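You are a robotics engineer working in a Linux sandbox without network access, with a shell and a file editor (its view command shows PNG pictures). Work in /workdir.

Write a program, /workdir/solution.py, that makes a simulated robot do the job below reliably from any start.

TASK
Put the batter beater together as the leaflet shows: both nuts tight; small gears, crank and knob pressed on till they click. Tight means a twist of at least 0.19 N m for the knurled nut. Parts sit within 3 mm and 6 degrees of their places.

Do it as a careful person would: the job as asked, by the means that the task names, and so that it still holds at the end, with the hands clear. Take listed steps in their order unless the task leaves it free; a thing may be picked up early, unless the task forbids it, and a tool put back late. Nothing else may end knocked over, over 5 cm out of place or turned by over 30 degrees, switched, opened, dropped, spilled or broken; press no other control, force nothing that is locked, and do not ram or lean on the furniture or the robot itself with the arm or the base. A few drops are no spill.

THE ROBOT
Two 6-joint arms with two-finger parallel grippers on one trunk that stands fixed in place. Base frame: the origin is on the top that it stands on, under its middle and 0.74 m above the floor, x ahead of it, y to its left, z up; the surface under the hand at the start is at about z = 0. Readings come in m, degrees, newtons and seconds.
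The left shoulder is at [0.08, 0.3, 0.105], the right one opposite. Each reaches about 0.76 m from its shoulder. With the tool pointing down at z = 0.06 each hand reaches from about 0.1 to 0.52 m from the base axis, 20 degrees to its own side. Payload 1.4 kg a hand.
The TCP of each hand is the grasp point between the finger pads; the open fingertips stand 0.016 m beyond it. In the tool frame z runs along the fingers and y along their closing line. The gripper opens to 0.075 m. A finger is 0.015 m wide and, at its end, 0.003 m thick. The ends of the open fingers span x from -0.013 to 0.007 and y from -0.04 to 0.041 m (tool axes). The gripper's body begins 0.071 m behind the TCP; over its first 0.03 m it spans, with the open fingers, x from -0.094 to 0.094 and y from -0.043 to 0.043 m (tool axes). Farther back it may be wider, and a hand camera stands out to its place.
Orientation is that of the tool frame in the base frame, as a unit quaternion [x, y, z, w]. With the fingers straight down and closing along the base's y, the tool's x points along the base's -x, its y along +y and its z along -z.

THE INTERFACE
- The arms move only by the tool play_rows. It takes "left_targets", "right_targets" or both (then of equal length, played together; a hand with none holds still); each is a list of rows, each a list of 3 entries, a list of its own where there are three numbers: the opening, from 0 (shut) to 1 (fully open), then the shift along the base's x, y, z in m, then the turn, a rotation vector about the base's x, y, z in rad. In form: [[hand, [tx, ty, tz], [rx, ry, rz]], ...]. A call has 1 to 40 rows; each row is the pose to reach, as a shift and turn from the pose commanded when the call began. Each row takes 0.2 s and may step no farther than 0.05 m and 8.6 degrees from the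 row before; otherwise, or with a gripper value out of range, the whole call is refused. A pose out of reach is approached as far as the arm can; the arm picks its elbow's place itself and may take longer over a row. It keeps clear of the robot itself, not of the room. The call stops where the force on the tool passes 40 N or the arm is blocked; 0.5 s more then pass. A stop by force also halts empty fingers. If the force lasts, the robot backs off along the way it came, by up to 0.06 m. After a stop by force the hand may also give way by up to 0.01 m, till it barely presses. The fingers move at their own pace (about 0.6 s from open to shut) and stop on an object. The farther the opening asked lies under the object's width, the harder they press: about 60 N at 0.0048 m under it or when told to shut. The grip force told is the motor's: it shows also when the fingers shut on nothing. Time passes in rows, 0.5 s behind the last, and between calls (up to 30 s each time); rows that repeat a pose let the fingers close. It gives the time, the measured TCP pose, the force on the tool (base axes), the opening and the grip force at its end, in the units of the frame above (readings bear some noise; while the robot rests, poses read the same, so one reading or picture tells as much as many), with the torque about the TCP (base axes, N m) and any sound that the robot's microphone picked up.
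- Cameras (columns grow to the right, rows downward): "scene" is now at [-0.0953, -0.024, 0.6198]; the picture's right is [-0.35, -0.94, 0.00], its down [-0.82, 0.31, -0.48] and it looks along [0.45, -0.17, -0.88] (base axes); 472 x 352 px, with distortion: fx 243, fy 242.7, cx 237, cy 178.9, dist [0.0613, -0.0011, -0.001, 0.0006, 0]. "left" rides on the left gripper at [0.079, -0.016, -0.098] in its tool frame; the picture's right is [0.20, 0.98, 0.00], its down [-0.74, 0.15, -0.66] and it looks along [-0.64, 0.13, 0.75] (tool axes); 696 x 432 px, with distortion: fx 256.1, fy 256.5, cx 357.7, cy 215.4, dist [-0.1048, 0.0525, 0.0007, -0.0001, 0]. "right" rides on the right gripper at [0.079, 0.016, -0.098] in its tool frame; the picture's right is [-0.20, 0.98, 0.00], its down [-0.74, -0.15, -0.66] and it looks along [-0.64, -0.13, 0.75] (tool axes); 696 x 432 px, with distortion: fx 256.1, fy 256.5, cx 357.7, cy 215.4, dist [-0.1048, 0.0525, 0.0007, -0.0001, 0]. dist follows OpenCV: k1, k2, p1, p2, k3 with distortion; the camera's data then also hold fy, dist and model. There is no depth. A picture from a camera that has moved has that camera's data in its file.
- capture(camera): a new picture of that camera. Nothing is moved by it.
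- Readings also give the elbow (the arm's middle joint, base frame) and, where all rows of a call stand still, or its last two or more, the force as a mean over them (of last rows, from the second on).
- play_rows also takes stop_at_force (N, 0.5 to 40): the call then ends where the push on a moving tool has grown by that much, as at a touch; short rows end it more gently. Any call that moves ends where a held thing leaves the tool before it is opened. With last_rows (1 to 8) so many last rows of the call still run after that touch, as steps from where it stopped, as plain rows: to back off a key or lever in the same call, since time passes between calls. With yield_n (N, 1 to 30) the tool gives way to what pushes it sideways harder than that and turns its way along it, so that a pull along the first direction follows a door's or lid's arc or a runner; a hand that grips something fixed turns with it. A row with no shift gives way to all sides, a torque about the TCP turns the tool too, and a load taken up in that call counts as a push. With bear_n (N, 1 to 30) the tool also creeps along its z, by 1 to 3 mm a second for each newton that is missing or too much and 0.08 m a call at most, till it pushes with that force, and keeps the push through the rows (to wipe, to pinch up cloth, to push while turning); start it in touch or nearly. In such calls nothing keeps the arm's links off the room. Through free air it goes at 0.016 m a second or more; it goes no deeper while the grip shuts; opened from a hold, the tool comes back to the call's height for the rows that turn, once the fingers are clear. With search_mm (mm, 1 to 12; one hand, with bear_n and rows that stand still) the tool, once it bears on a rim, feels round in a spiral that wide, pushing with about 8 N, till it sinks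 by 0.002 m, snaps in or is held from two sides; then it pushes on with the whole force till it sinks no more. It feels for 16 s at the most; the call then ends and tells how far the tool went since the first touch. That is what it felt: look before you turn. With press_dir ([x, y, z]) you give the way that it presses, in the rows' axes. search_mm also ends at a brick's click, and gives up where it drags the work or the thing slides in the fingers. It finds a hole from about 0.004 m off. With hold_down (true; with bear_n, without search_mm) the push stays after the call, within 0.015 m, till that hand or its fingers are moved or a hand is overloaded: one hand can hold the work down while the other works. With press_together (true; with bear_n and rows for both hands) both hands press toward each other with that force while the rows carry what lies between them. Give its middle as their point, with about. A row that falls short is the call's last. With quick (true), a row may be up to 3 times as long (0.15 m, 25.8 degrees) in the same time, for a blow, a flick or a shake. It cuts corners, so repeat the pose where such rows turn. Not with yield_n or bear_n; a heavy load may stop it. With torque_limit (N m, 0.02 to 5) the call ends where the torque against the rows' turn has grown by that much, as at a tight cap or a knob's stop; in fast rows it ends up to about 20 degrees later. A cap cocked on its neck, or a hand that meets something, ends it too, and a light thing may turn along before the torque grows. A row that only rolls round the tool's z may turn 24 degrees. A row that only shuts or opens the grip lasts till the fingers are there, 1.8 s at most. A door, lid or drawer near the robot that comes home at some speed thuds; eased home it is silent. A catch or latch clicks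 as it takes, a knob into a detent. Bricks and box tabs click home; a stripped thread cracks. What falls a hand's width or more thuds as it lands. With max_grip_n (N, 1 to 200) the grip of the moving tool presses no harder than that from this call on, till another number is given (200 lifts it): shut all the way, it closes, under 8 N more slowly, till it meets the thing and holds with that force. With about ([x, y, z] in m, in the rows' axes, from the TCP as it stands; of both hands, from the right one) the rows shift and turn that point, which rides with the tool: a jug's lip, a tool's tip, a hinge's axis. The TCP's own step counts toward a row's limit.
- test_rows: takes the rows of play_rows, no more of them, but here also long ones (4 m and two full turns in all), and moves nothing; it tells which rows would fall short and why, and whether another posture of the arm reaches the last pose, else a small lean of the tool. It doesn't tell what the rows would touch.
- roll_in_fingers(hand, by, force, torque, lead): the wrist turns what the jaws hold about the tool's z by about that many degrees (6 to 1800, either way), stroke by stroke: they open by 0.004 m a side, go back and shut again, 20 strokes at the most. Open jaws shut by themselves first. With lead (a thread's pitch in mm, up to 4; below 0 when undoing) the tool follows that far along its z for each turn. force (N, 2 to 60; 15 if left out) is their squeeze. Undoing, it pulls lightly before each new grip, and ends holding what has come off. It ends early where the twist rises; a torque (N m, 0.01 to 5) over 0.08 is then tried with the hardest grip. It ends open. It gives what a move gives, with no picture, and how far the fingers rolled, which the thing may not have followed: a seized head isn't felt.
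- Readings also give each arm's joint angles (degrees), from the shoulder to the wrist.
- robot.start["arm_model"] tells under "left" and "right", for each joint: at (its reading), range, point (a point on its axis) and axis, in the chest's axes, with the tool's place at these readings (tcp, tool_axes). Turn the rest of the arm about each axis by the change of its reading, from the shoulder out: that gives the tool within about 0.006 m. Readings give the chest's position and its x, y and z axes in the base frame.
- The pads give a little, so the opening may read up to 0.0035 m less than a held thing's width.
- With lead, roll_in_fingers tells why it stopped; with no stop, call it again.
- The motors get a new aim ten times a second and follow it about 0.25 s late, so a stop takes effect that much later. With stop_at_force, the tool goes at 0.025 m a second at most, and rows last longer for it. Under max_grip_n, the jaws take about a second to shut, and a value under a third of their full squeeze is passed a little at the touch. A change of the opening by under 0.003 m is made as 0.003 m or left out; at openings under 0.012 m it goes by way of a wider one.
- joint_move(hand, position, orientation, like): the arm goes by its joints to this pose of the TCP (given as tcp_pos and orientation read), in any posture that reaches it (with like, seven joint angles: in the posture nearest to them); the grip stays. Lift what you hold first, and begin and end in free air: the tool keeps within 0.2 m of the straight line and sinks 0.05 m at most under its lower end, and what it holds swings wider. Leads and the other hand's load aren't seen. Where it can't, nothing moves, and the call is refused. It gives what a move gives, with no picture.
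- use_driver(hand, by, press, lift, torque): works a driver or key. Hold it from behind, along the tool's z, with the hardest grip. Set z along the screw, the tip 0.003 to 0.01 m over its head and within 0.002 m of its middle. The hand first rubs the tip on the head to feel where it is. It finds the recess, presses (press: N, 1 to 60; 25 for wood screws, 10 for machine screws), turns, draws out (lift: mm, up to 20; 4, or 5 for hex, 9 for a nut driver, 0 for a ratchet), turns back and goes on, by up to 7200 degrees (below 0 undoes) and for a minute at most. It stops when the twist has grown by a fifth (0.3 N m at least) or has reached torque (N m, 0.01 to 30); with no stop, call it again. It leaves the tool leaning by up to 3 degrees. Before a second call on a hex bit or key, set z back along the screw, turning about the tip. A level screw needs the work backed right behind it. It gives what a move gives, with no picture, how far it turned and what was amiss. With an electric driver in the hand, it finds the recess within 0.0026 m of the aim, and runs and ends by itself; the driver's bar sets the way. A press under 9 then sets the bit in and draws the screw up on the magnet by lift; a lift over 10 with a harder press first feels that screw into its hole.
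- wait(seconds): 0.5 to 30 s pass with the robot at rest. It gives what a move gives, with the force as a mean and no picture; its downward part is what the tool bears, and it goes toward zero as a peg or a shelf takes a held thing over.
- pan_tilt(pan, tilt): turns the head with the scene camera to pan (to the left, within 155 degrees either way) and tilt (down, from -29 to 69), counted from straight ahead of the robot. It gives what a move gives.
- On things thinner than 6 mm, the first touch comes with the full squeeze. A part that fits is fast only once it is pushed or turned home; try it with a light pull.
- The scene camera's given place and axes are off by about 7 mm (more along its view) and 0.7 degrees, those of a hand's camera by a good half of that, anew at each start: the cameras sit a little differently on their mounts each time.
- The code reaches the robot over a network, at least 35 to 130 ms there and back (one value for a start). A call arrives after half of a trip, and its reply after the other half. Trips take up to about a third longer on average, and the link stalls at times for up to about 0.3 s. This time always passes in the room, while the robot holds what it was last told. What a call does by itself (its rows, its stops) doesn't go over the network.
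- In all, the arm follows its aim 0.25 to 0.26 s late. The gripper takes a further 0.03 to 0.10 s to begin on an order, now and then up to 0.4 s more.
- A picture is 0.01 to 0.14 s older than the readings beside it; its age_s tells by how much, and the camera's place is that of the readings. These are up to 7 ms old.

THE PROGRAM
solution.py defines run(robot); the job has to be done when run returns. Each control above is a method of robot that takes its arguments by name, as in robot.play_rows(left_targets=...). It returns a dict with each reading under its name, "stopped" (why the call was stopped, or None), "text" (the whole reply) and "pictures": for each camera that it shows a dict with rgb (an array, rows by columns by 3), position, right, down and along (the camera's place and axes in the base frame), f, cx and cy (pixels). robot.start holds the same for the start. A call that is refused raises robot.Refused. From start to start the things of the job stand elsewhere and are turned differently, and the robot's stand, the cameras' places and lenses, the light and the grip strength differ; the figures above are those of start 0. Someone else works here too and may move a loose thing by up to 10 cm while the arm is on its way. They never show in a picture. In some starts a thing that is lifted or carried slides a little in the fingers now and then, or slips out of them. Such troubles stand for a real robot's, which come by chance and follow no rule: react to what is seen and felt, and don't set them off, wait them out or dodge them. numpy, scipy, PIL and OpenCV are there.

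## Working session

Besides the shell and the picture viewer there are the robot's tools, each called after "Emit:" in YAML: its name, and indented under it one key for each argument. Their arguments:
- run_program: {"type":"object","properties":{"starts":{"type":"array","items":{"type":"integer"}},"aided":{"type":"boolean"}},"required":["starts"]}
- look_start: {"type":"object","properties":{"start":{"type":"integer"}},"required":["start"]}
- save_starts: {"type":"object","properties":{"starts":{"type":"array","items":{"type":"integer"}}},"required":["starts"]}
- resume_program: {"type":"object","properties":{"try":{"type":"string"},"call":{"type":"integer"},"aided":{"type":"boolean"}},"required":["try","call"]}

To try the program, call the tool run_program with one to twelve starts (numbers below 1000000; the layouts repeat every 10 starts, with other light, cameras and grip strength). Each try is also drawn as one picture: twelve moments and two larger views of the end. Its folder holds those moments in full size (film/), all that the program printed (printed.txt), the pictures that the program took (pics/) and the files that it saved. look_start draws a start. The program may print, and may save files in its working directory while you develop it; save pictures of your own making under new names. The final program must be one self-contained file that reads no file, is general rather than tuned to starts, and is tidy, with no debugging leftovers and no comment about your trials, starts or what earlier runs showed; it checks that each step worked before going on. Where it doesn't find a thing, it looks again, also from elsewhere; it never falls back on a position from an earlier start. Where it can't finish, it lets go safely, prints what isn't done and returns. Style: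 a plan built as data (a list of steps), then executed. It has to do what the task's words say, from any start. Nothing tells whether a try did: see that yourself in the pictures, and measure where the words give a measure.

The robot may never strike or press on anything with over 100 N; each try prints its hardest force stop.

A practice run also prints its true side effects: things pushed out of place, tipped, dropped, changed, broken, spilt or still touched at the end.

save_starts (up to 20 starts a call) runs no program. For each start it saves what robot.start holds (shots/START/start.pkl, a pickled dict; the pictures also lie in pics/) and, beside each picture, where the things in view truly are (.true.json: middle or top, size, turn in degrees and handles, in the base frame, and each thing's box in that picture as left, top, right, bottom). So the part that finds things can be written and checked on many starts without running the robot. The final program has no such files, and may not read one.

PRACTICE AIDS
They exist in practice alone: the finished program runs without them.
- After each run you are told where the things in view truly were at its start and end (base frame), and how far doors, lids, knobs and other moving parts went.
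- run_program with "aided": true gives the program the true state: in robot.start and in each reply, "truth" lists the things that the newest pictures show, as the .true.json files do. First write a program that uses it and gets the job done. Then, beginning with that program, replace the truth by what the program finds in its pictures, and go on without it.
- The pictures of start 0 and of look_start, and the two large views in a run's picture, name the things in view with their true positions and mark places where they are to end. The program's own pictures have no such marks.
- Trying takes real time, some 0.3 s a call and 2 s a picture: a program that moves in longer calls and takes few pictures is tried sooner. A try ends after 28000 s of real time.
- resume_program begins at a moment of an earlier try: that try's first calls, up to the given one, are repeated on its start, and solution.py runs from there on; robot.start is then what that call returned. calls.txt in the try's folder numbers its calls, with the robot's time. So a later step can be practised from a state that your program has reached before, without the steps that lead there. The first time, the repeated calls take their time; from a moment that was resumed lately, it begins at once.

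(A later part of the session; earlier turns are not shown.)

```bash
cd /workdir; cat src/k_job.py
```

```text
# ---------------------------------------------------------------- doing the job

PARKED = (-60, -35, 105, 75, 0, 0)
SURVEY = ((45, 31, 60, 80, 57, -108), (72, -40, 129, 83, 54, -99), (41, 6, 77, 76, 2, -107), (-51, -18, 97, 74, 20, -81),
          (61, 3, 66, 83, -5, 95), (4, -22, 126, 17, -59, 107), (-50, 35, 55, 66, -51, 108), (-28, 14, 78, 85, -60, 76),
          (-62, 0, 100, 71, -48, 101), (-67, -23, 106, 84, -19, 111))
FEELING = [np.array([(0, 0, -6), (0, 0, -8)] + [(x, y, -7) for x, y in offsets]) * MM
           for offsets in ([], [(3, 0), (-3, 0), (0, 3), (0, -3)], [(4, 4), (-4, -4), (-4, 4), (4, -4)])]
LOOKOUTS = ((0.2, 0.05), (0.42, 0.05), (0.45, 0.28), (0.42, 0.48), (0.22, 0.45), (0.3, 0.25))
RING = carry(turns(2, np.arange(8) * np.pi / 4), X)
THREAD, PITCH, HOME = 7 * MM, 1 * MM, 2.2 * MM
TIGHT = 0.36
HARDEST = 200
TRIES = 7


class NoWay(Trouble):
    """An arm cannot get to where it is wanted."""


class Lost(Trouble):
    """A thing is not where it was thought to be."""

    def __init__(self, thing):
        super().__init__(f"the {thing.kind} is not where it was")
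        self.thing = thing


class Job:
    """Carries out the steps of a plan.

    built holds the parts that are done, by their steps' names; threaded is a part that is on its pins but not yet home;
    lost are the things that have to be looked for again.
    """

    def __init__(self, robot):
        self.rig = Rig(robot)
        self.room, self.arms = Room(self.rig), list(self.rig.arms.values())
        self.built, self.threaded, self.lost = {}, None, []

    # ---- moving

    def go(self, arm, *goals):
        """Takes an arm to the first of some joint vectors to which there is a way."""
        space = self.room.space(arm)
        for space.apart, goal in itertools.product(ARMS_APART * np.arange(1, 4), goals):
            path = space.way(goal)
            if path is not None and arm.follows(path):
                return arm.move(path)
        raise NoWay(f"the {arm.hand} arm finds no way")

    def park(self, *arms):
        for arm in sorted(arms, key=lambda arm: -arm.tool[2, 3]):
            if np.abs(arm.q - arm.mirrored(PARKED)).max() > 5 * DEG:
                self.go(arm, arm.mirrored(PARKED))

    # ---- finding things

    def survey(self):
        """Looks round with all cameras, calibrates the arms and finds the things."""
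        rig, room, pictures = self.rig, self.room, []
        for arm in self.arms:
            arm.move([arm.q - 28 * DEG * SHOULDER])
        self.park(*self.arms)
        for arm in self.arms:
            for degrees in SURVEY:
                path = room.space(arm).way(arm.mirrored(degrees))
                if path is not None:
                    arm.move(path)
                    pictures.append(rig.capture(arm.hand))
            self.park(arm)
        pictures += self.head_pictures()
        room.unseen, room.far_side = 0, 0.72
        calibration = Calibration(rig.chains, pictures)
        calibration.by_landmarks()
        Search(room, pictures).find(["stand"])
        if not room.lacks("stand"):
            calibration.level_by(room.first("stand"))
        for kinds in (LARGE, SMALL, SMALL):
            if any(map(room.lacks, kinds)):
                Search(room, pictures).find(kinds)
                calibration.by_things(room.things)
        room.clutter = Search(room, pictures).clutter(calibration.landmarks.points([picture.pose for picture in pictures]))

    def head_pictures(self):
        for pan, tilt in ((-28, 58), (28, 58), (0, 55)):
            self.rig.call("pan_tilt", pan=pan, tilt=tilt)
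            yield self.rig.capture("scene")

    def look_for(self, kinds, near=()):
        """Looks for missing things from new viewpoints: closely round some places, and over the whole table."""
        room, pictures = self.room, []
        self.park(*self.arms)
        room.unseen = max(SHAPES[kind].height for kind in kinds) + (0.05 if "stand" in kinds else 0)
        try:
            for arm in self.arms:
                spots = [((x, arm.chain.side * y, 0), 0.3) for x, y in LOOKOUTS] + [(place, 0.19) for place in near] * 3
                for number, (spot, distance) in enumerate(spots):
                    eyes = [picture.pose[:3, 3] for picture in pictures[-1 - number % 2:]]
                    views = viewpoints(room.space(arm), spot * (X + Y) + 0.4 * distance * RING, [], eyes, (distance, distance + 0.12), (45, 85))
                    with contextlib.suppress(NoWay):
                        self.go(arm, *views[:3])
                        pictures.append(self.rig.capture(arm.hand))
                self.park(arm)
        finally:
            room.unseen = 0
        for some in (LARGE, SMALL):
            Search(room, pictures).find([kind for kind in some if kind in kinds])

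    def find_things(self, needed):
        """Finds again what was lost, and makes sure of the stand and of a loose thing of the kind that is needed."""
        room, stand = self.room, self.built.get("stand")
        gone = self.lost + (list(self.built.values()) if stand in self.lost else [])
        room.things = [thing for thing in room.things if thing not in gone]
        room.missed += [copy.copy(thing) for thing in self.lost]
        for look in range(3):
            kinds = [kind for kind in LOOKS if room.lacks(kind) > sum(thing.kind == kind and thing.base is not None for thing in gone)]
            urgent = room.lacks("stand") or not room.loose(needed)
            if kinds and (urgent or not look and (self.lost or not stand)):
                self.look_for(kinds, [thing.middle for thing in self.lost])
        if room.lacks("stand"):
            raise Trouble("the stand was not found")
        self.built["stand"], self.lost = room.first("stand"), []
        if stand in gone:
            found = self.built["stand"]
            found.pose = min(found.pose @ turns(2, [0, np.pi]), key=lambda pose: angle_between(pose[:3, 0], stand.pose[:3, 0]))
            for thing in list(self.built.values())[1:]:
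                thing.base = found if thing.base is stand else thing.base
                thing.pose = thing.base.pose @ thing.seat
                room.things.append(thing)
        if not room.loose(needed):
            raise Trouble(f"no {needed} was found")

    def watch(self, watcher, step, rise):
        """Brings an arm's camera to where it sees a step's pins at some height, also past what the other arm holds."""
        arm, seat = self.rig.other(watcher), self.seat(step)
        tips = carry(shift(rise * Z) @ seat, step.holes)
        points = (tips[:, None, None] + 0.009 * RING[:, None] + np.array([-0.009, 0.004])[:, None] * Z).reshape(-1, 3)
        solids = [moved_solids(other.shape.solids, other.pose) for other in self.built.values()]
        solids.append(moved_solids(gripper(arm.gap).solids, arm.tool))
        space = self.room.space(watcher, besides=arm.load and carry(arm.tool @ arm.load.grip, arm.load.shape.sparse))
        if arm.load:
            solids.append(moved_solids(arm.load.shape.solids, arm.tool @ arm.load.grip))
            sweep = arm.chain.reach(np.array([shift(height * Z) @ seat @ inv(arm.load.grip) for height in (0, step.travel + 0.03)]))
            space.robot = np.vstack([space.robot] + [bulk(arm, q) for q in sweep if slack(q) > 0])
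        near = 0.09 + 0.6 * np.ptp(tips, axis=0).max()
        self.go(watcher, *viewpoints(space, points, solids, [arm.eye], (near, near + 0.14), (12, 70))[:6])

    def seat(self, step):
        return self.built[step.on].pose @ step.seat

    def glance(self, pictures, focus):
        """Some pictures, fitted to the beater as far as it is built."""
        glance = Glance(self.rig, pictures, focus)
        glance.add_built(list(self.built.values()))
        return glance

    def pictures(self, *arms):
        return [self.rig.capture(arm.hand) for arm in arms]

    def held(self, arm, glance, doubt):
        """Finds in a glance how a part lies in the fingers; looks wider if it seems to have slid."""
        thing, fits = arm.load, []
        if not arm.holds():
            raise Lost(thing)
        for doubt, handicap in ((doubt, 0), (5, 0.12), (10, 0.2)):
            fit = glance.copy()
            fit.add_held(arm, doubt)
            fits.append((fit.locate(thing) - handicap, fit))
            if fits[-1][0] > 0.75:
                break
        clearness, fit = max(fits, key=lambda entry: entry[0])
        if clearness < 0.2:
            raise Lost(thing)
        thing.grip = inv(arm.tool) @ fit.where(thing, arm)
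        return fit

    def sight(self, arm, step):
        """Looks at a held part and its pins; gives its seat as the arm has to take it."""
        glance = self.glance(self.pictures(*self.arms), carry(arm.tool @ arm.load.grip, step.holes))
        glance = self.held(arm, glance, 1.5)
        if max(glance.clearness(thing) for thing in self.built.values() if thing.kind in LARGE) < 0.45:
            raise Lost(self.built["stand"])
        glance.update(self.built.values())
        return glance.where(self.built[step.on], arm) @ step.seat

    def gauge(self, step, pictures, heights, play):
        """Finds the threaded part near one of some heights above its seat; gives its true height and the glance."""
        thing, base, fits = self.threaded, self.built[step.on], []
        glance = self.glance(pictures, carry(self.seat(step), step.holes))
        for height in heights:
            fit = glance.copy()
            fit.add(thing, fit.frames[base] + [step.seat @ shift(height * Z)], np.eye(4), np.array([MM, MM, 2.5 * MM, DEG, DEG, DEG]) * play)
            fits.append((fit.locate(thing), fit))
        clearness, fit = max(fits, key=lambda entry: entry[0])
        if clearness < 0.5:
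            raise Lost(thing)
        fit.update([thing, *self.built.values()])
        return (inv(fit.where(base) @ step.seat) @ thing.pose)[2, 3], fit

    def is_home(self, step):
        """Whether the threaded part is down on its seat; looks from other sides too if it does not show."""
        thing = self.threaded
        heights = np.arange(0, np.clip(thing.pose[2, 3] - self.seat(step)[2, 3], 0, step.travel) + 4 * MM, 7 * MM)
        for watcher in (None, *self.arms):
            with contextlib.suppress(Lost, NoWay):
                if watcher:
                    self.watch(watcher, step, thing.shape.height)
                    heights = np.arange(0, step.travel, 7 * MM)
                return self.gauge(step, self.pictures(*self.arms), heights, 1.4)[0] < HOME
        self.threaded = None
        raise Lost(thing)

    # ---- handling parts

    def take(self, way, thing):
        """Goes over a thing, looks at it and shuts the fingers on it."""
        arm, grasp = way.arm, way.grasp
        self.park(self.rig.other(arm))
        thing.pose, arm.grasp = thing.pose @ way.relabel, grasp
        space = self.room.space(arm, [thing], alone=True)
        q = arm.chain.solve(thing.pose @ grasp.pose)[None]
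        gaps = grasp.span + np.array([14, 11, 8, 6]) * MM
        spare = np.array([space.margins(q, gap)[1, 0] for gap in gaps])
        arm.set_gap(min(gaps[spare >= min(spare[-1], 4 * MM) - 0.5 * MM][0], WIDEST))
        self.go(arm, arm.chain.reach(shift(ABOVE * Z) @ thing.pose @ grasp.pose))
        glance = Glance(self.rig, self.pictures(arm), carry(thing.pose @ grasp.pose, [grasp.touch]))
        if thing is self.threaded:
            glance.add_built(list(self.built.values()))
        glance.add_lying(thing, 3 * MM)
        if glance.locate(thing) < 0.55:
            raise Lost(thing)
        thing.pose, pose = glance.where(thing), glance.where(thing, arm)
        arm.line(shift(1.5 * HOVER * Z) @ pose @ grasp.pose)
        arm.poise(pose @ grasp.pose, grasp.touch[None], 1.2 * MM)
        arm.dip(grasp.touch, carry(pose @ grasp.pose, grasp.touch)[2], 3)
        arm.set_gap(0, max_grip_n=HARDEST)
        grip = inv(arm.tool) @ pose
        if not arm.holds():
            arm.set_gap(max(grasp.span, arm.gap) + 8 * MM)
            arm.line(shift(ABOVE * Z) @ arm.tool)
            raise Lost(thing)
        thing.grip = shift((grasp.touch - carry(grip @ grasp.pose, grasp.touch)) * Y) @ grip
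        arm.load, arm.bias = thing, np.zeros(6)

    def lift(self, arm):
        """Lifts what an arm has taken, and looks how it lies in the fingers."""
        arm.line(shift(ABOVE * Z) @ arm.tool)
        self.held(arm, Glance(self.rig, self.pictures(arm), carry(arm.tool, [arm.grasp.touch])), 2)

    def let_go(self, arm):
        """Takes the strain off an arm, opens its fingers and lifts it clear."""
        thing = arm.load
        with contextlib.suppress(Trouble):
            arm.push(arm.grasp.touch, -2 * Z)
        arm.load, arm.bias, thing.grip, thing.pose = None, np.zeros(6), None, arm.tool @ thing.grip
        arm.set_gap(max(arm.grasp.span, arm.gap) + 9 * MM)
        arm.line(shift(ABOVE * Z) @ arm.tool)

    def put_down(self, arm, pose):
        thing = arm.load
        self.go(arm, arm.chain.reach(shift(ABOVE * Z) @ pose @ inv(thing.grip)))
        arm.line(shift(4 * MM * Z) @ pose @ inv(thing.grip))
        arm.line(shift(-2.5 * MM * Z) @ pose @ inv(thing.grip), 2 * MM)
        self.let_go(arm)
        thing.pose = pose

    def free_hands(self):
        """Leaves a threaded part on its pins and puts any other back where it was; notes one that has slipped out."""
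        for arm in (arm for arm in self.arms if arm.load):
            thing = arm.load
            if thing is self.threaded:
                self.let_go(arm)
            elif arm.holds():
                with contextlib.suppress(Trouble):
                    arm.line(shift(0.02 * Z) @ arm.tool)
                self.put_down(arm, thing.pose)
            else:
                self.lost = list({*self.lost, thing})
                with contextlib.suppress(Trouble):
                    self.let_go(arm)

    def fetch(self, step):
        """Takes up the part for a step in a grasp that suits its seat, putting it down in between if need be."""
        things = self.room.loose(step.kind)
        for _ in range(4):
            way, thing = min(((plan_carry(self.room, thing, step, self.seat(step)), thing) for thing in things),
                             key=lambda option: option[0].cost)
            if np.isinf(way.cost):
                break
            self.take(way, thing)
            self.lift(way.arm)
            if way.last:
                return way.arm
            self.put_down(way.arm, way.end)
            things = [thing]
        raise Lost(thing)

    def retake(self, step):
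        """Takes hold again of the part that is on its pins but not home."""
        way = plan_hold(self.room, self.threaded, step)
        if np.isinf(way.cost):
            raise Trouble(f"the {step.name} cannot be taken again")
        self.take(way, self.threaded)
        with contextlib.suppress(NoWay):
            self.watch(self.rig.other(way.arm), step, step.travel)
        return way.arm

    # ---- putting parts on

    def height(self, arm, step, seat):
        """How far a held part's holes are above where they belong."""
        return np.max((carry(arm.tool @ arm.load.grip, step.holes) - carry(seat, step.holes))[:, 2])

    def astray(self, arm, step, seat):
        """How far a held part's holes are beside the lines of their pins."""
        return np.linalg.norm((carry(arm.tool @ arm.load.grip, step.holes) - carry(seat, step.holes))[:, :2], axis=1).max()

    def thread(self, arm, step):
        """Brings a held part's holes onto the tips of their pins; gives its seat as the arm has to take it."""
        thing, middle = arm.load, step.holes.mean(axis=0)
        over = shift((step.travel + 1.5 * HOVER) * Z)
        self.go(arm, arm.chain.reach(over @ self.seat(step) @ inv(thing.grip), carry(thing.grip, middle)))
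        self.watch(self.rig.other(arm), step, step.travel)
        for feeling in FEELING:
            for look in range(3):
                seat = self.sight(arm, step)
                pose, holes = shift((step.travel - 1 * MM) * Z) @ seat @ inv(thing.grip), carry(thing.grip, step.holes)
                if look and arm.miss(pose, holes) < 1.3 * MM:
                    break
                arm.poise(pose, holes, 0.9 * MM)
            pivot = carry(thing.grip, middle)
            arm.dip(pivot, carry(seat, middle)[2] + step.travel - 8 * MM)
            for offset in feeling:
                if self.height(arm, step, seat) < step.travel - step.bite:
                    break
                arm.rub(shift(offset) @ pose, pivot)
            if self.height(arm, step, seat) < step.travel - step.bite and self.astray(arm, step, seat) < 4.5 * MM:
                return seat
            arm.line(over @ seat @ inv(thing.grip), pivot=pivot)
        raise Trouble(f"the {step.name} does not go onto its pins")

    def lower(self, arm, step, seat):
        """Slides a held part down its pins till it rests, and rubs it on where it catches."""
        grip, catches = arm.load.grip, 0
        pivot, height = carry(grip, step.holes.mean(axis=0)), self.height(arm, step, seat)
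        while height > 2.5 * MM:
            aim = max(height - 22 * MM, -5 * MM)
            arm.line(shift(aim * Z) @ seat @ inv(grip), 5 * MM, pivot)
            height = self.height(arm, step, seat)
            while height > aim + 7.5 * MM:
                if catches == 6:
                    return
                catches += 1
                depth = (5 if step.twist else 3 + 2.5 * catches) * MM
                arm.rub(shift((height - depth) * Z) @ seat @ inv(grip), pivot, step.twist * (-1) ** catches)
                height, before = self.height(arm, step, seat), height
                if height < before - 2.5 * MM:
                    break

    def press(self, arm, step, seat):
        """Presses a held part down harder and harder till it clicks."""
        hole = carry(arm.load.grip, step.holes[0])
        for force in (6, 11, 16, 21, 26, 30, 33, 36, 39, 39, 39):
            arm.push(hole, -force * Z)
            if "snap" in self.rig.heard or "click" in self.rig.heard:
                return
            if arm.force > 34:
                break
        raise Trouble(f"the {step.name} does not click")

    def stroke(self, arm, seat):
        """The angles through which an arm can turn what it holds clockwise on a seat."""
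        angles, space = np.arange(0, 211, 7.5) * DEG, self.room.space(arm)
        poses = seat @ turns(2, -angles) @ arm.grasp.pose
        free = np.min([space.clearance(arm.chain.solve(shift(rise * Z) @ poses)) for rise in (0, THREAD)], axis=0) > 0
        return angles[:max(np.argmin(np.r_[free[4:], False]) + 4, 5)]

    def screw(self, arm, step, seat):
        """Runs a nut down stroke by stroke, looking at it before each, and tightens it."""
        thing, grasp, snug = arm.load, arm.grasp, False
        height, before = min(self.height(arm, step, seat), THREAD), np.inf
        arm.line(shift((height - 1 * MM) * Z) @ seat @ inv(thing.grip), 5 * MM, grasp.touch)
        self.park(self.rig.other(arm))
        angles = self.stroke(arm, seat)
        for _ in range(int(2 * THREAD / PITCH * 2 * np.pi / angles[-1])):
            arm.set_gap(grasp.span + 11 * MM)
            path = arm.chain.reach(shift(height * Z) @ seat @ turns(2, -angles) @ grasp.pose, grasp.touch)
            arm.move(path[np.abs(path - arm.q).sum(axis=1).argmin()::-2], quick=True)
            height, glance = self.gauge(step, self.pictures(arm), [height], 0.5)
            seat = glance.where(self.built[step.on], arm) @ step.seat
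            poses = shift(height * Z) @ seat @ turns(2, -angles) @ grasp.pose
            arm.line(poses[0], pivot=grasp.touch)
            poses[:, 2, 3] -= np.minimum(angles / (30 * DEG), 1) * 2 * MM
            path = arm.chain.reach(poses[1:], grasp.touch)
            if height < HOME and (snug or height > before - 0.1 * MM):
                if self.tighten(arm, path):
                    return
            else:
                snug = not self.run_down(arm, path)
            before, height = height, max(height - PITCH * angles[-1] / (2 * np.pi), 0)
        raise Trouble(f"the {step.name} does not get tight")

    def run_down(self, arm, path):
        """Turns a nut with a grip so light that it would slip before it did harm; tells whether it ran freely."""
        arm.set_gap(0, max_grip_n=15)
        try:
            arm.move(path, torque_limit=0.15)
        except Stopped:
            return False
        return arm.twist < 0.2

    def tighten(self, arm, path):
        """Turns a nut a little at a time with the hardest grip; tells whether the twist got high enough."""
        arm.set_gap(0, max_grip_n=HARDEST)
        twists = [0]
        for q in path:
            arm.move([q])
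            twists.append(arm.twist)
            if np.mean(twists[-2:]) > TIGHT:
                return True
        return False

    # ---- whole steps

    def fasten(self, arm, step, seat):
        self.threaded = arm.load
        {None: self.lower, "press": self.press, "screw": self.screw}[step.fastening](arm, step, seat)
        self.let_go(arm)

    def attempt(self, step):
        """One go at a step, from wherever the last one has left its part."""
        if not self.threaded:
            arm, self.rig.heard = self.fetch(step), ""
            self.fasten(arm, step, self.thread(arm, step))
        elif not self.is_home(step) or step.fastening:
            arm = self.retake(step)
            self.fasten(arm, step, self.sight(arm, step))
        if not self.is_home(step):
            raise Trouble(f"the {step.name} is not down on its seat")
        thing, self.threaded = self.threaded, None
        thing.base, thing.seat, self.built[step.name] = self.built[step.on], step.seat, thing

    def do(self, step):
        """Tries a step till it is seen to be done."""
        for _ in range(TRIES):
            for arm in self.arms:
                arm.grasp = arm.load and arm.grasp
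            try:
                self.free_hands()
                self.find_things(step.kind)
                return self.attempt(step)
            except (Trouble, ValueError) as trouble:
                print(f"{step.name}: {trouble}")
                if isinstance(trouble, Lost) and trouble.thing is not self.threaded:
                    self.lost = list({*self.lost, trouble.thing})
                for arm in (arm for arm in self.arms if arm.grasp):
                    PARTS[step.kind].distrust(arm.grasp)
        raise Trouble(f"the {step.name} could not be put on")

    def finish(self):
        """Empties the hands and takes them away from the work."""
        for action in (self.free_hands, *(functools.partial(self.park, arm) for arm in self.arms * 2)):
            with contextlib.suppress(Trouble, ValueError):
                action()
```

```bash
cd /workdir; cat src/f_robot.py src/l_plan.py src/j_looking.py
```

```text
# ---------------------------------------------------------------- driving the robot

WIDEST = 0.075
HOVER = 9 * MM
SHOULDER = np.eye(6)[1]
SHAKING = np.outer(np.linspace(1, 0, 15) * (-1) ** np.arange(15), [0.8, -1.6, 1.4, -1.6, 1.5, 1.2]) * DEG
RUBBING = SHAKING * [1.5, 0.7, 0.8, 1.15, 1.15, 1.15]


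class Stopped(Trouble):
    """A move ended early on a force or a torque."""


class Arm:
    """One arm: where its motors are, where they were told to go, and what it holds."""

    def __init__(self, rig, hand):
        self.rig, self.hand, self.chain = rig, hand, Chain(hand)
        self.load = self.grasp = None
        self.opening, self.bias = 1.0, np.zeros(6)
        self.read(rig.robot.start)
        self.aim = self.motors
        self.lens = Picture(hand, rig.robot.start["pictures"][hand])
        self.camera_drift = carry(self.lens.pose, inv(self.chain.read_mount)[:3, 3]) - rig.robot.start[hand + "_tcp_pos"]

    def read(self, reply):
        self.motors = self.chain.motors(reply[self.hand + "_joint angles"], reply[self.hand + "_tcp_pos"])
        self.gap, self.twist = reply[self.hand + "_finger_gap"], reply[self.hand + "_moment"][2]
        self.force = np.linalg.norm(reply[self.hand + "_contact_force"])

    @property
    def q(self):
        """The motors' angles less what the gears give under their push."""
        lag = self.aim - self.motors
        return self.motors - BACKLASH * np.tanh(lag / (0.2 * DEG)) - SAG * STIFFNESS * lag

    @property
    def tool(self):
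        return self.chain.tool(self.q)

    @property
    def eye(self):
        return (self.tool @ self.chain.mount)[:3, 3]

    def holds(self):
        """Whether the fingers' gap still suits what they have taken."""
        return -min(4 * MM, self.grasp.width / 2) < self.gap - self.grasp.width < 2.5 * MM

    def mirrored(self, degrees):
        """This arm's joint vector for one that is given for the right arm."""
        return np.array(degrees) * DEG * np.where([1, 0, 0, 0, 1, 1], -self.chain.side, 1)

    def strain(self, q, point, force, torque=(0, 0, 0)):
        """How far the motors must be aimed beyond q to exert a force at a point of the tool's frame, and a torque."""
        frames = self.chain.frames(q)
        return jacobian(frames, carry(frames[6], point)).T @ np.r_[force, torque] / STIFFNESS

    def droop(self, q):
        """How far the joints hang behind their aim from the load, apart from friction."""
        if not self.load:
            return self.bias
        return self.bias + self.strain(q, carry(self.load.grip, self.load.shape.middle), PARTS[self.load.kind].weight * Z)

    def rows_through(self, path, pace=1):
        """Joint vectors along a path, close enough together to be rows."""
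        aims = [self.aim]
        for end in path:
            start = aims[-1]
            poses = self.chain.read_pose(np.linspace(start, end, 9))
            steps = np.linalg.norm(np.diff(poses[:, :3, 3], axis=0), axis=1) / 0.047
            swings = np.linalg.norm(rotation_of(inv(poses[:-1]) @ poses[1:]), axis=1) / (8.2 * DEG)
            count = 8 * max(steps.max(), swings.max(), np.abs(end - start).max() / (80 * DEG)) / pace
            aims += list(np.linspace(start, end, 2 + int(count))[1:])
        return aims[1:]

    def targets(self, aims):
        """The robot's rows for some joint vectors, as the argument that names this hand."""
        start, rows, swing = self.chain.read_pose(self.aim), [], np.zeros(3)
        for pose in self.chain.read_pose(np.array(aims)):
            short = rotation_of(pose @ inv(start))
            swing = min(short, short - 2 * np.pi * unit(short), key=lambda vector: np.linalg.norm(vector - swing))
            rows.append([self.opening, (pose[:3, 3] - start[:3, 3]).tolist(), swing.tolist()])
        return {self.hand + "_targets": rows}

    def follows(self, path):
        """Whether the robot, which keeps its arms well apart, would go along a path."""
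        aims = self.rows_through(path)
        return "short" not in self.rig.call("test_rows", **self.targets(aims[::-1 - len(aims) // 40][::-1]))["text"]

    def play(self, path, **options):
        """Aims the motors at one joint vector after another."""
        aims = self.rows_through(path, 2 if options.get("quick") else 1)
        while aims:
            swings = rotation_of(self.chain.read_pose(np.array(aims[:40])) @ inv(self.chain.read_pose(self.aim)))
            count = np.argmax(np.r_[np.linalg.norm(swings, axis=1) > 160 * DEG, True])
            some, aims = aims[:count], aims[count:]
            reply = self.rig.call("play_rows", **self.targets(some), **options)
            if reply["stopped"]:
                self.aim = self.motors
                raise Stopped(f"the {self.hand} arm was stopped: {reply['stopped']}")
            if "out of reach" in reply["text"]:
                self.aim = self.motors + self.droop(self.motors) + FRICTION * np.sign(some[-1] - self.motors)
                raise Trouble(f"the {self.hand} arm fell short")
            self.aim = some[-1]

    def move(self, path, **options):
        """Takes the joints through a path, leading each by its friction."""
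        aims, last = [], self.q
        lead = np.clip(self.aim - last - self.droop(last), -FRICTION, FRICTION)
        for q in path:
            sense = np.sign(q - last) * (np.abs(q - last) > 0.02 * DEG)
            lead, last = np.where(sense == 0, lead, sense * FRICTION), q
            aims.append(q + lead + self.droop(q))
        self.play(aims, **options)

    def line(self, pose, stride=0.012, pivot=(0, 0, 0)):
        """Moves the tool straight to a pose, by about a stride in each row."""
        start = self.tool
        step, swing = pose[:3, 3] - start[:3, 3], rotation_of(inv(start) @ pose)
        count = 1 + int((np.linalg.norm(step) + 0.1 * np.linalg.norm(swing)) / stride)
        path = self.chain.reach(np.array([shift(share * step) @ start @ turn(share * swing)
                                          for share in np.arange(1, count + 1) / count]), pivot)
        if (slack(path) < 0).any():
            raise Trouble(f"the {self.hand} arm cannot go straight to where it is needed")
        self.move(path)

    def lowered(self, q, point, height):
        """The joint vector in which the shoulder alone has brought a point of the tool's frame to a height."""
        for _ in range(2):
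            frames = self.chain.frames(q)
            here = carry(frames[6], point)
            q = q + SHOULDER * (height - here[2]) / jacobian(frames, here)[2, 1]
        return q

    def miss(self, pose, points):
        """How far beside their places in a pose some points of the tool's frame would come down."""
        places = carry(pose, points)
        q = self.lowered(self.q, points.mean(axis=0), places[:, 2].mean())
        return np.linalg.norm((carry(self.chain.tool(q), points) - places) * [1, 1, 0.3], axis=1).max()

    def poise(self, pose, points, tolerance):
        """Hovers so that the shoulder alone can bring the tool down to a pose.

        A fading shake frees the joints of their friction, so that they stay put while the shoulder moves.
        """
        middle = points.mean(axis=0)
        q = self.lowered(self.chain.reach(pose, middle), middle, carry(pose, middle)[2] + HOVER)
        if slack(q) < 0:
            raise Trouble(f"the {self.hand} arm cannot reach where it is needed")
        for gain in (0.6, 0.4, 0.3):
            self.play(q + self.droop(q) + SHAKING)
            self.bias = self.bias + gain * np.clip(q - self.q, -1 * DEG, 1 * DEG)
            if self.miss(pose, points) < tolerance:
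                break

    def dip(self, point, height, tries=1):
        """Lowers a point of the tool's frame to a height by the shoulder alone."""
        q = self.lowered(self.q, point, height)
        aim = self.aim + SHOULDER * (q + FRICTION + self.droop(q) - self.aim)
        for _ in range(tries):
            self.play([aim + share * (self.aim - aim) for share in (0.6, 0.35, 0.17, 0.06, 0)])
            if carry(self.tool, point)[2] < height + 1.2 * MM:
                break
            aim = self.aim + 0.8 * (self.lowered(self.q, point, height) - self.q)

    def rub(self, pose, pivot, twist=0.0):
        """Shakes the tool about a pose beyond what it bears on, twisting to and fro round an upright through a point."""
        place = carry(pose, pivot)
        swings = turns(2, twist * np.sin(np.linspace(0, 2 * np.pi, len(RUBBING))))
        q = self.chain.reach(shift(place) @ swings @ shift(-place) @ pose, pivot)
        if (slack(q) < -1.5 * DEG).any():
            raise Trouble(f"the {self.hand} arm has no room to feel for a fit")
        self.play(q + self.droop(q[-1]) + RUBBING)

    def push(self, point, force, torque=(0, 0, 0)):
        """Bears with a force and a torque on what holds a point of the tool's frame."""
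        self.play(np.linspace(self.aim, self.q + self.droop(self.q) + self.strain(self.q, point, force, torque), 5)[1:])

    def set_gap(self, gap, **options):
        self.opening = float(np.clip(gap / WIDEST, 0, 1))
        self.play([self.aim] * 2, **options)


class Rig:
    """The robot with its two arms and its cameras."""

    def __init__(self, robot):
        self.robot, self.heard = robot, ""
        self.arms = {hand: Arm(self, hand) for hand in HANDS}
        self.chains = {hand: arm.chain for hand, arm in self.arms.items()}

    def call(self, control, **arguments):
        try:
            reply = getattr(self.robot, control)(**arguments)
        except self.robot.Refused as refusal:
            raise Trouble(f"the robot refused {control}: {refusal}") from refusal
        self.heard += reply["text"]
        for arm in self.arms.values():
            if arm.hand + "_tcp_pos" in reply:
                arm.read(reply)
        return reply

    def other(self, arm):
        return next(other for other in self.arms.values() if other is not arm)

    def capture(self, camera):
        picture = Picture(camera, self.call("capture", camera=camera)["pictures"][camera])
        if camera in HANDS:
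            arm = self.arms[camera]
            arm.motors = joint_angles(arm.chain.read_base, shift(-arm.camera_drift) @ picture.pose @ inv(arm.chain.read_mount))
            picture.pose = arm.tool @ arm.chain.mount
        picture.joints = {hand: arm.q for hand, arm in self.arms.items()}
        picture.gaps = {hand: arm.gap for hand, arm in self.arms.items()}
        picture.blockers = robot_solids(self.chains, picture)
        return picture


# ---------------------------------------------------------------- the plan

class Step:
    """One part to put on, in mm: what carries it, where its seat is on that, and how far it slides along its pins.

    holes are the points of the part that meet the pins' tips first.
    """

    def __init__(self, name, kind, on, at, travel, holes=((0, 0, 0),), fastening=None, bite=4, twist=0, bearing=0):
        self.name, self.kind, self.on, self.fastening = name, kind, on, fastening
        self.seat, self.holes = shift(np.array(at) * MM) @ turns(2, bearing * DEG), np.array(holes) * MM
        self.travel, self.bite, self.twist = travel * MM, bite * MM, twist * DEG


PLAN = [
    Step("pot", "pot", "stand", (0, 0, 15.8), 80.8, [(*at, 67.7) for at in POSTS]),
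    Step("first beater", "beater", "pot", (*SHAFTS[0], 4), 55),
    Step("second beater", "beater", "pot", (*SHAFTS[1], 4), 55),
    Step("bridge", "bridge", "stand", (0, 0, 111.7), 52.6, [(*at, 0) for at in POSTS]),
    Step("first small gear", "small gear", "first beater", (0, 0, 100.5), 13.2, fastening="press"),
    Step("second small gear", "small gear", "second beater", (0, 0, 100.5), 13.2, fastening="press"),
    Step("drive gear", "drive gear", "bridge", (0, 0, 8), 14.5, bite=3, twist=20),
    Step("first sleeve", "sleeve", "stand", (*POSTS[0], 119.7), 44.6),
    Step("second sleeve", "sleeve", "stand", (*POSTS[1], 119.7), 44.6),
    Step("cover", "cover", "stand", (0, 0, 140.5), 23.8, [(*at, 0) for at in POSTS]),
    Step("first nut", "nut", "stand", (*POSTS[0], 147.9), 16.4, fastening="screw"),
    Step("second nut", "nut", "stand", (*POSTS[1], 147.9), 16.4, fastening="screw"),
    Step("crank", "crank", "drive gear", (0, 0, 35.8), 9.2, fastening="press", bite=3, bearing=8),
    Step("knob", "knob", "crank", (*CRANK_PIN, 11.1), 18.7, fastening="press"),
]


def run(robot):
    job = Job(robot)
    try:
        job.survey()
        for step in PLAN:
            job.do(step)
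    except (Trouble, ValueError) as trouble:
        print(f"Stopping: {trouble}.")
    job.finish()
    undone = [step.name for step in PLAN if step.name not in job.built]
    print(f"Not done: {', '.join(undone)}." if undone else "The batter beater is put together.")


# ---------------------------------------------------------------- looking closely

class Glance(Fit):
    """Fresh pictures from the hands' cameras, fitted to a few things of which the place is about known."""

    def __init__(self, rig, pictures, focus):
        super().__init__()
        self.rig, self.focus = rig, cKDTree(focus)
        self.tools, self.unknowns, self.frames, self.numbers = {}, {}, {}, {}
        for picture in pictures:
            chain, first = rig.chains[picture.camera], len(self.x)
            errors = [[self.loose(3 * play, joint)] for joint, play in enumerate(PLAY)]
            tool = arm_frame(chain, picture.joints[picture.camera], errors) + [self.loose([0.7 * MM] * 3 + [0.1 * DEG] * 3)]
            self.tools[picture.camera], self.unknowns[picture] = tool, np.arange(first, len(self.x))
            self.view(picture, tool + [chain.mount])

    def copy(self):
        twin = copy.copy(self)
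        for name in ("x", "things", "frames", "unknowns", "numbers"):
            setattr(twin, name, getattr(self, name).copy())
        return twin

    def attention(self, points):
        return 0.15 + 1 / (1 + (self.focus.query(points)[0] / 0.035) ** 2)

    def add(self, thing, frame, about, spread):
        """Adds a thing whose frame may move by some spreads about a pose in it."""
        factor = self.loose(spread)
        self.frames[thing], self.unknowns[thing] = frame + [about, factor, inv(about)], factor[1]
        self.numbers[thing] = self.thing(thing.shape, self.frames[thing])

    def add_built(self, built):
        """Adds the beater as far as it is built, and sets each picture right by it."""
        stand = built[0]
        self.add(stand, [stand.pose], np.eye(4), [1.5 * MM, 1.5 * MM, 0.3 * MM, 0.1 * DEG, 0.1 * DEG, 0.7 * DEG])
        for thing in built[1:]:
            tilt = min(0.6 * MM / thing.shape.radius, 1.2 * DEG)
            swing = 0 if thing.shape.is_round else 4 * DEG if thing.kind == "crank" else tilt
            self.add(thing, self.frames[thing.base] + [thing.seat], np.eye(4), [0.4 * MM] * 3 + [tilt, tilt, swing])
        views, rng = self.views, np.random.default_rng(0)
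        for view in views:
            self.views = [view]
            self.seek([self.numbers[thing] for thing in built], self.unknowns[view[0]], rng, width=1.5)
        self.views = views
        self.refine(None, (3,))

    def add_held(self, arm, doubt):
        """Adds what an arm holds; it can slide and turn mainly between the fingers' faces."""
        thing, grasp = arm.load, arm.grasp
        swing = doubt * min(1 * MM / thing.shape.radius + 0.7 * DEG, 1.6 * DEG)
        self.add(thing, self.tools[arm.hand] + [thing.grip], inv(thing.grip) @ shift(grasp.touch),
                 [doubt * MM, 0.4 * MM, doubt * MM, swing / 2, swing, swing / 2])

    def add_lying(self, thing, doubt):
        """Adds a thing that lies about where it was seen before."""
        lever = max(thing.shape.radius, 0.015)
        swing = 0 if thing.shape.is_round and abs(thing.pose[2, 2]) > 0.99 else doubt / lever
        self.add(thing, [thing.pose], inv(thing.pose) @ shift(thing.middle), [doubt, doubt, 0.5 * MM] + [0.5 * MM / lever] * 2 + [swing])

    def locate(self, thing):
        """Fits everything, this thing with a wider search; tells how clearly it shows, with 1 as usual."""
        self.seek([self.numbers[thing]], self.unknowns[thing], np.random.default_rng(0))
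        self.refine(None, (3, 2, 1.5))
        return self.clearness(thing)

    def clearness(self, thing):
        support, mass = self.support(self.numbers[thing])
        return support * mass / (mass + 8) / LOOKS[thing.kind].outline

    def update(self, things):
        """Hands the fitted poses to some things; the crank may have swung on its shaft."""
        for thing in things:
            thing.pose = self.where(thing)
            if thing.kind == "crank" and thing.base:
                thing.seat = thing.seat @ turns(2, rotation_of(inv(self.where(thing.base) @ thing.seat) @ thing.pose)[2])

    def where(self, thing, arm=None):
        """A thing's pose; with an arm, as that arm has to take it in order to meet the thing."""
        pose = self.pose(self.frames[thing])
        return pose if arm is None else arm.tool @ inv(self.pose(self.tools[arm.hand])) @ pose
```

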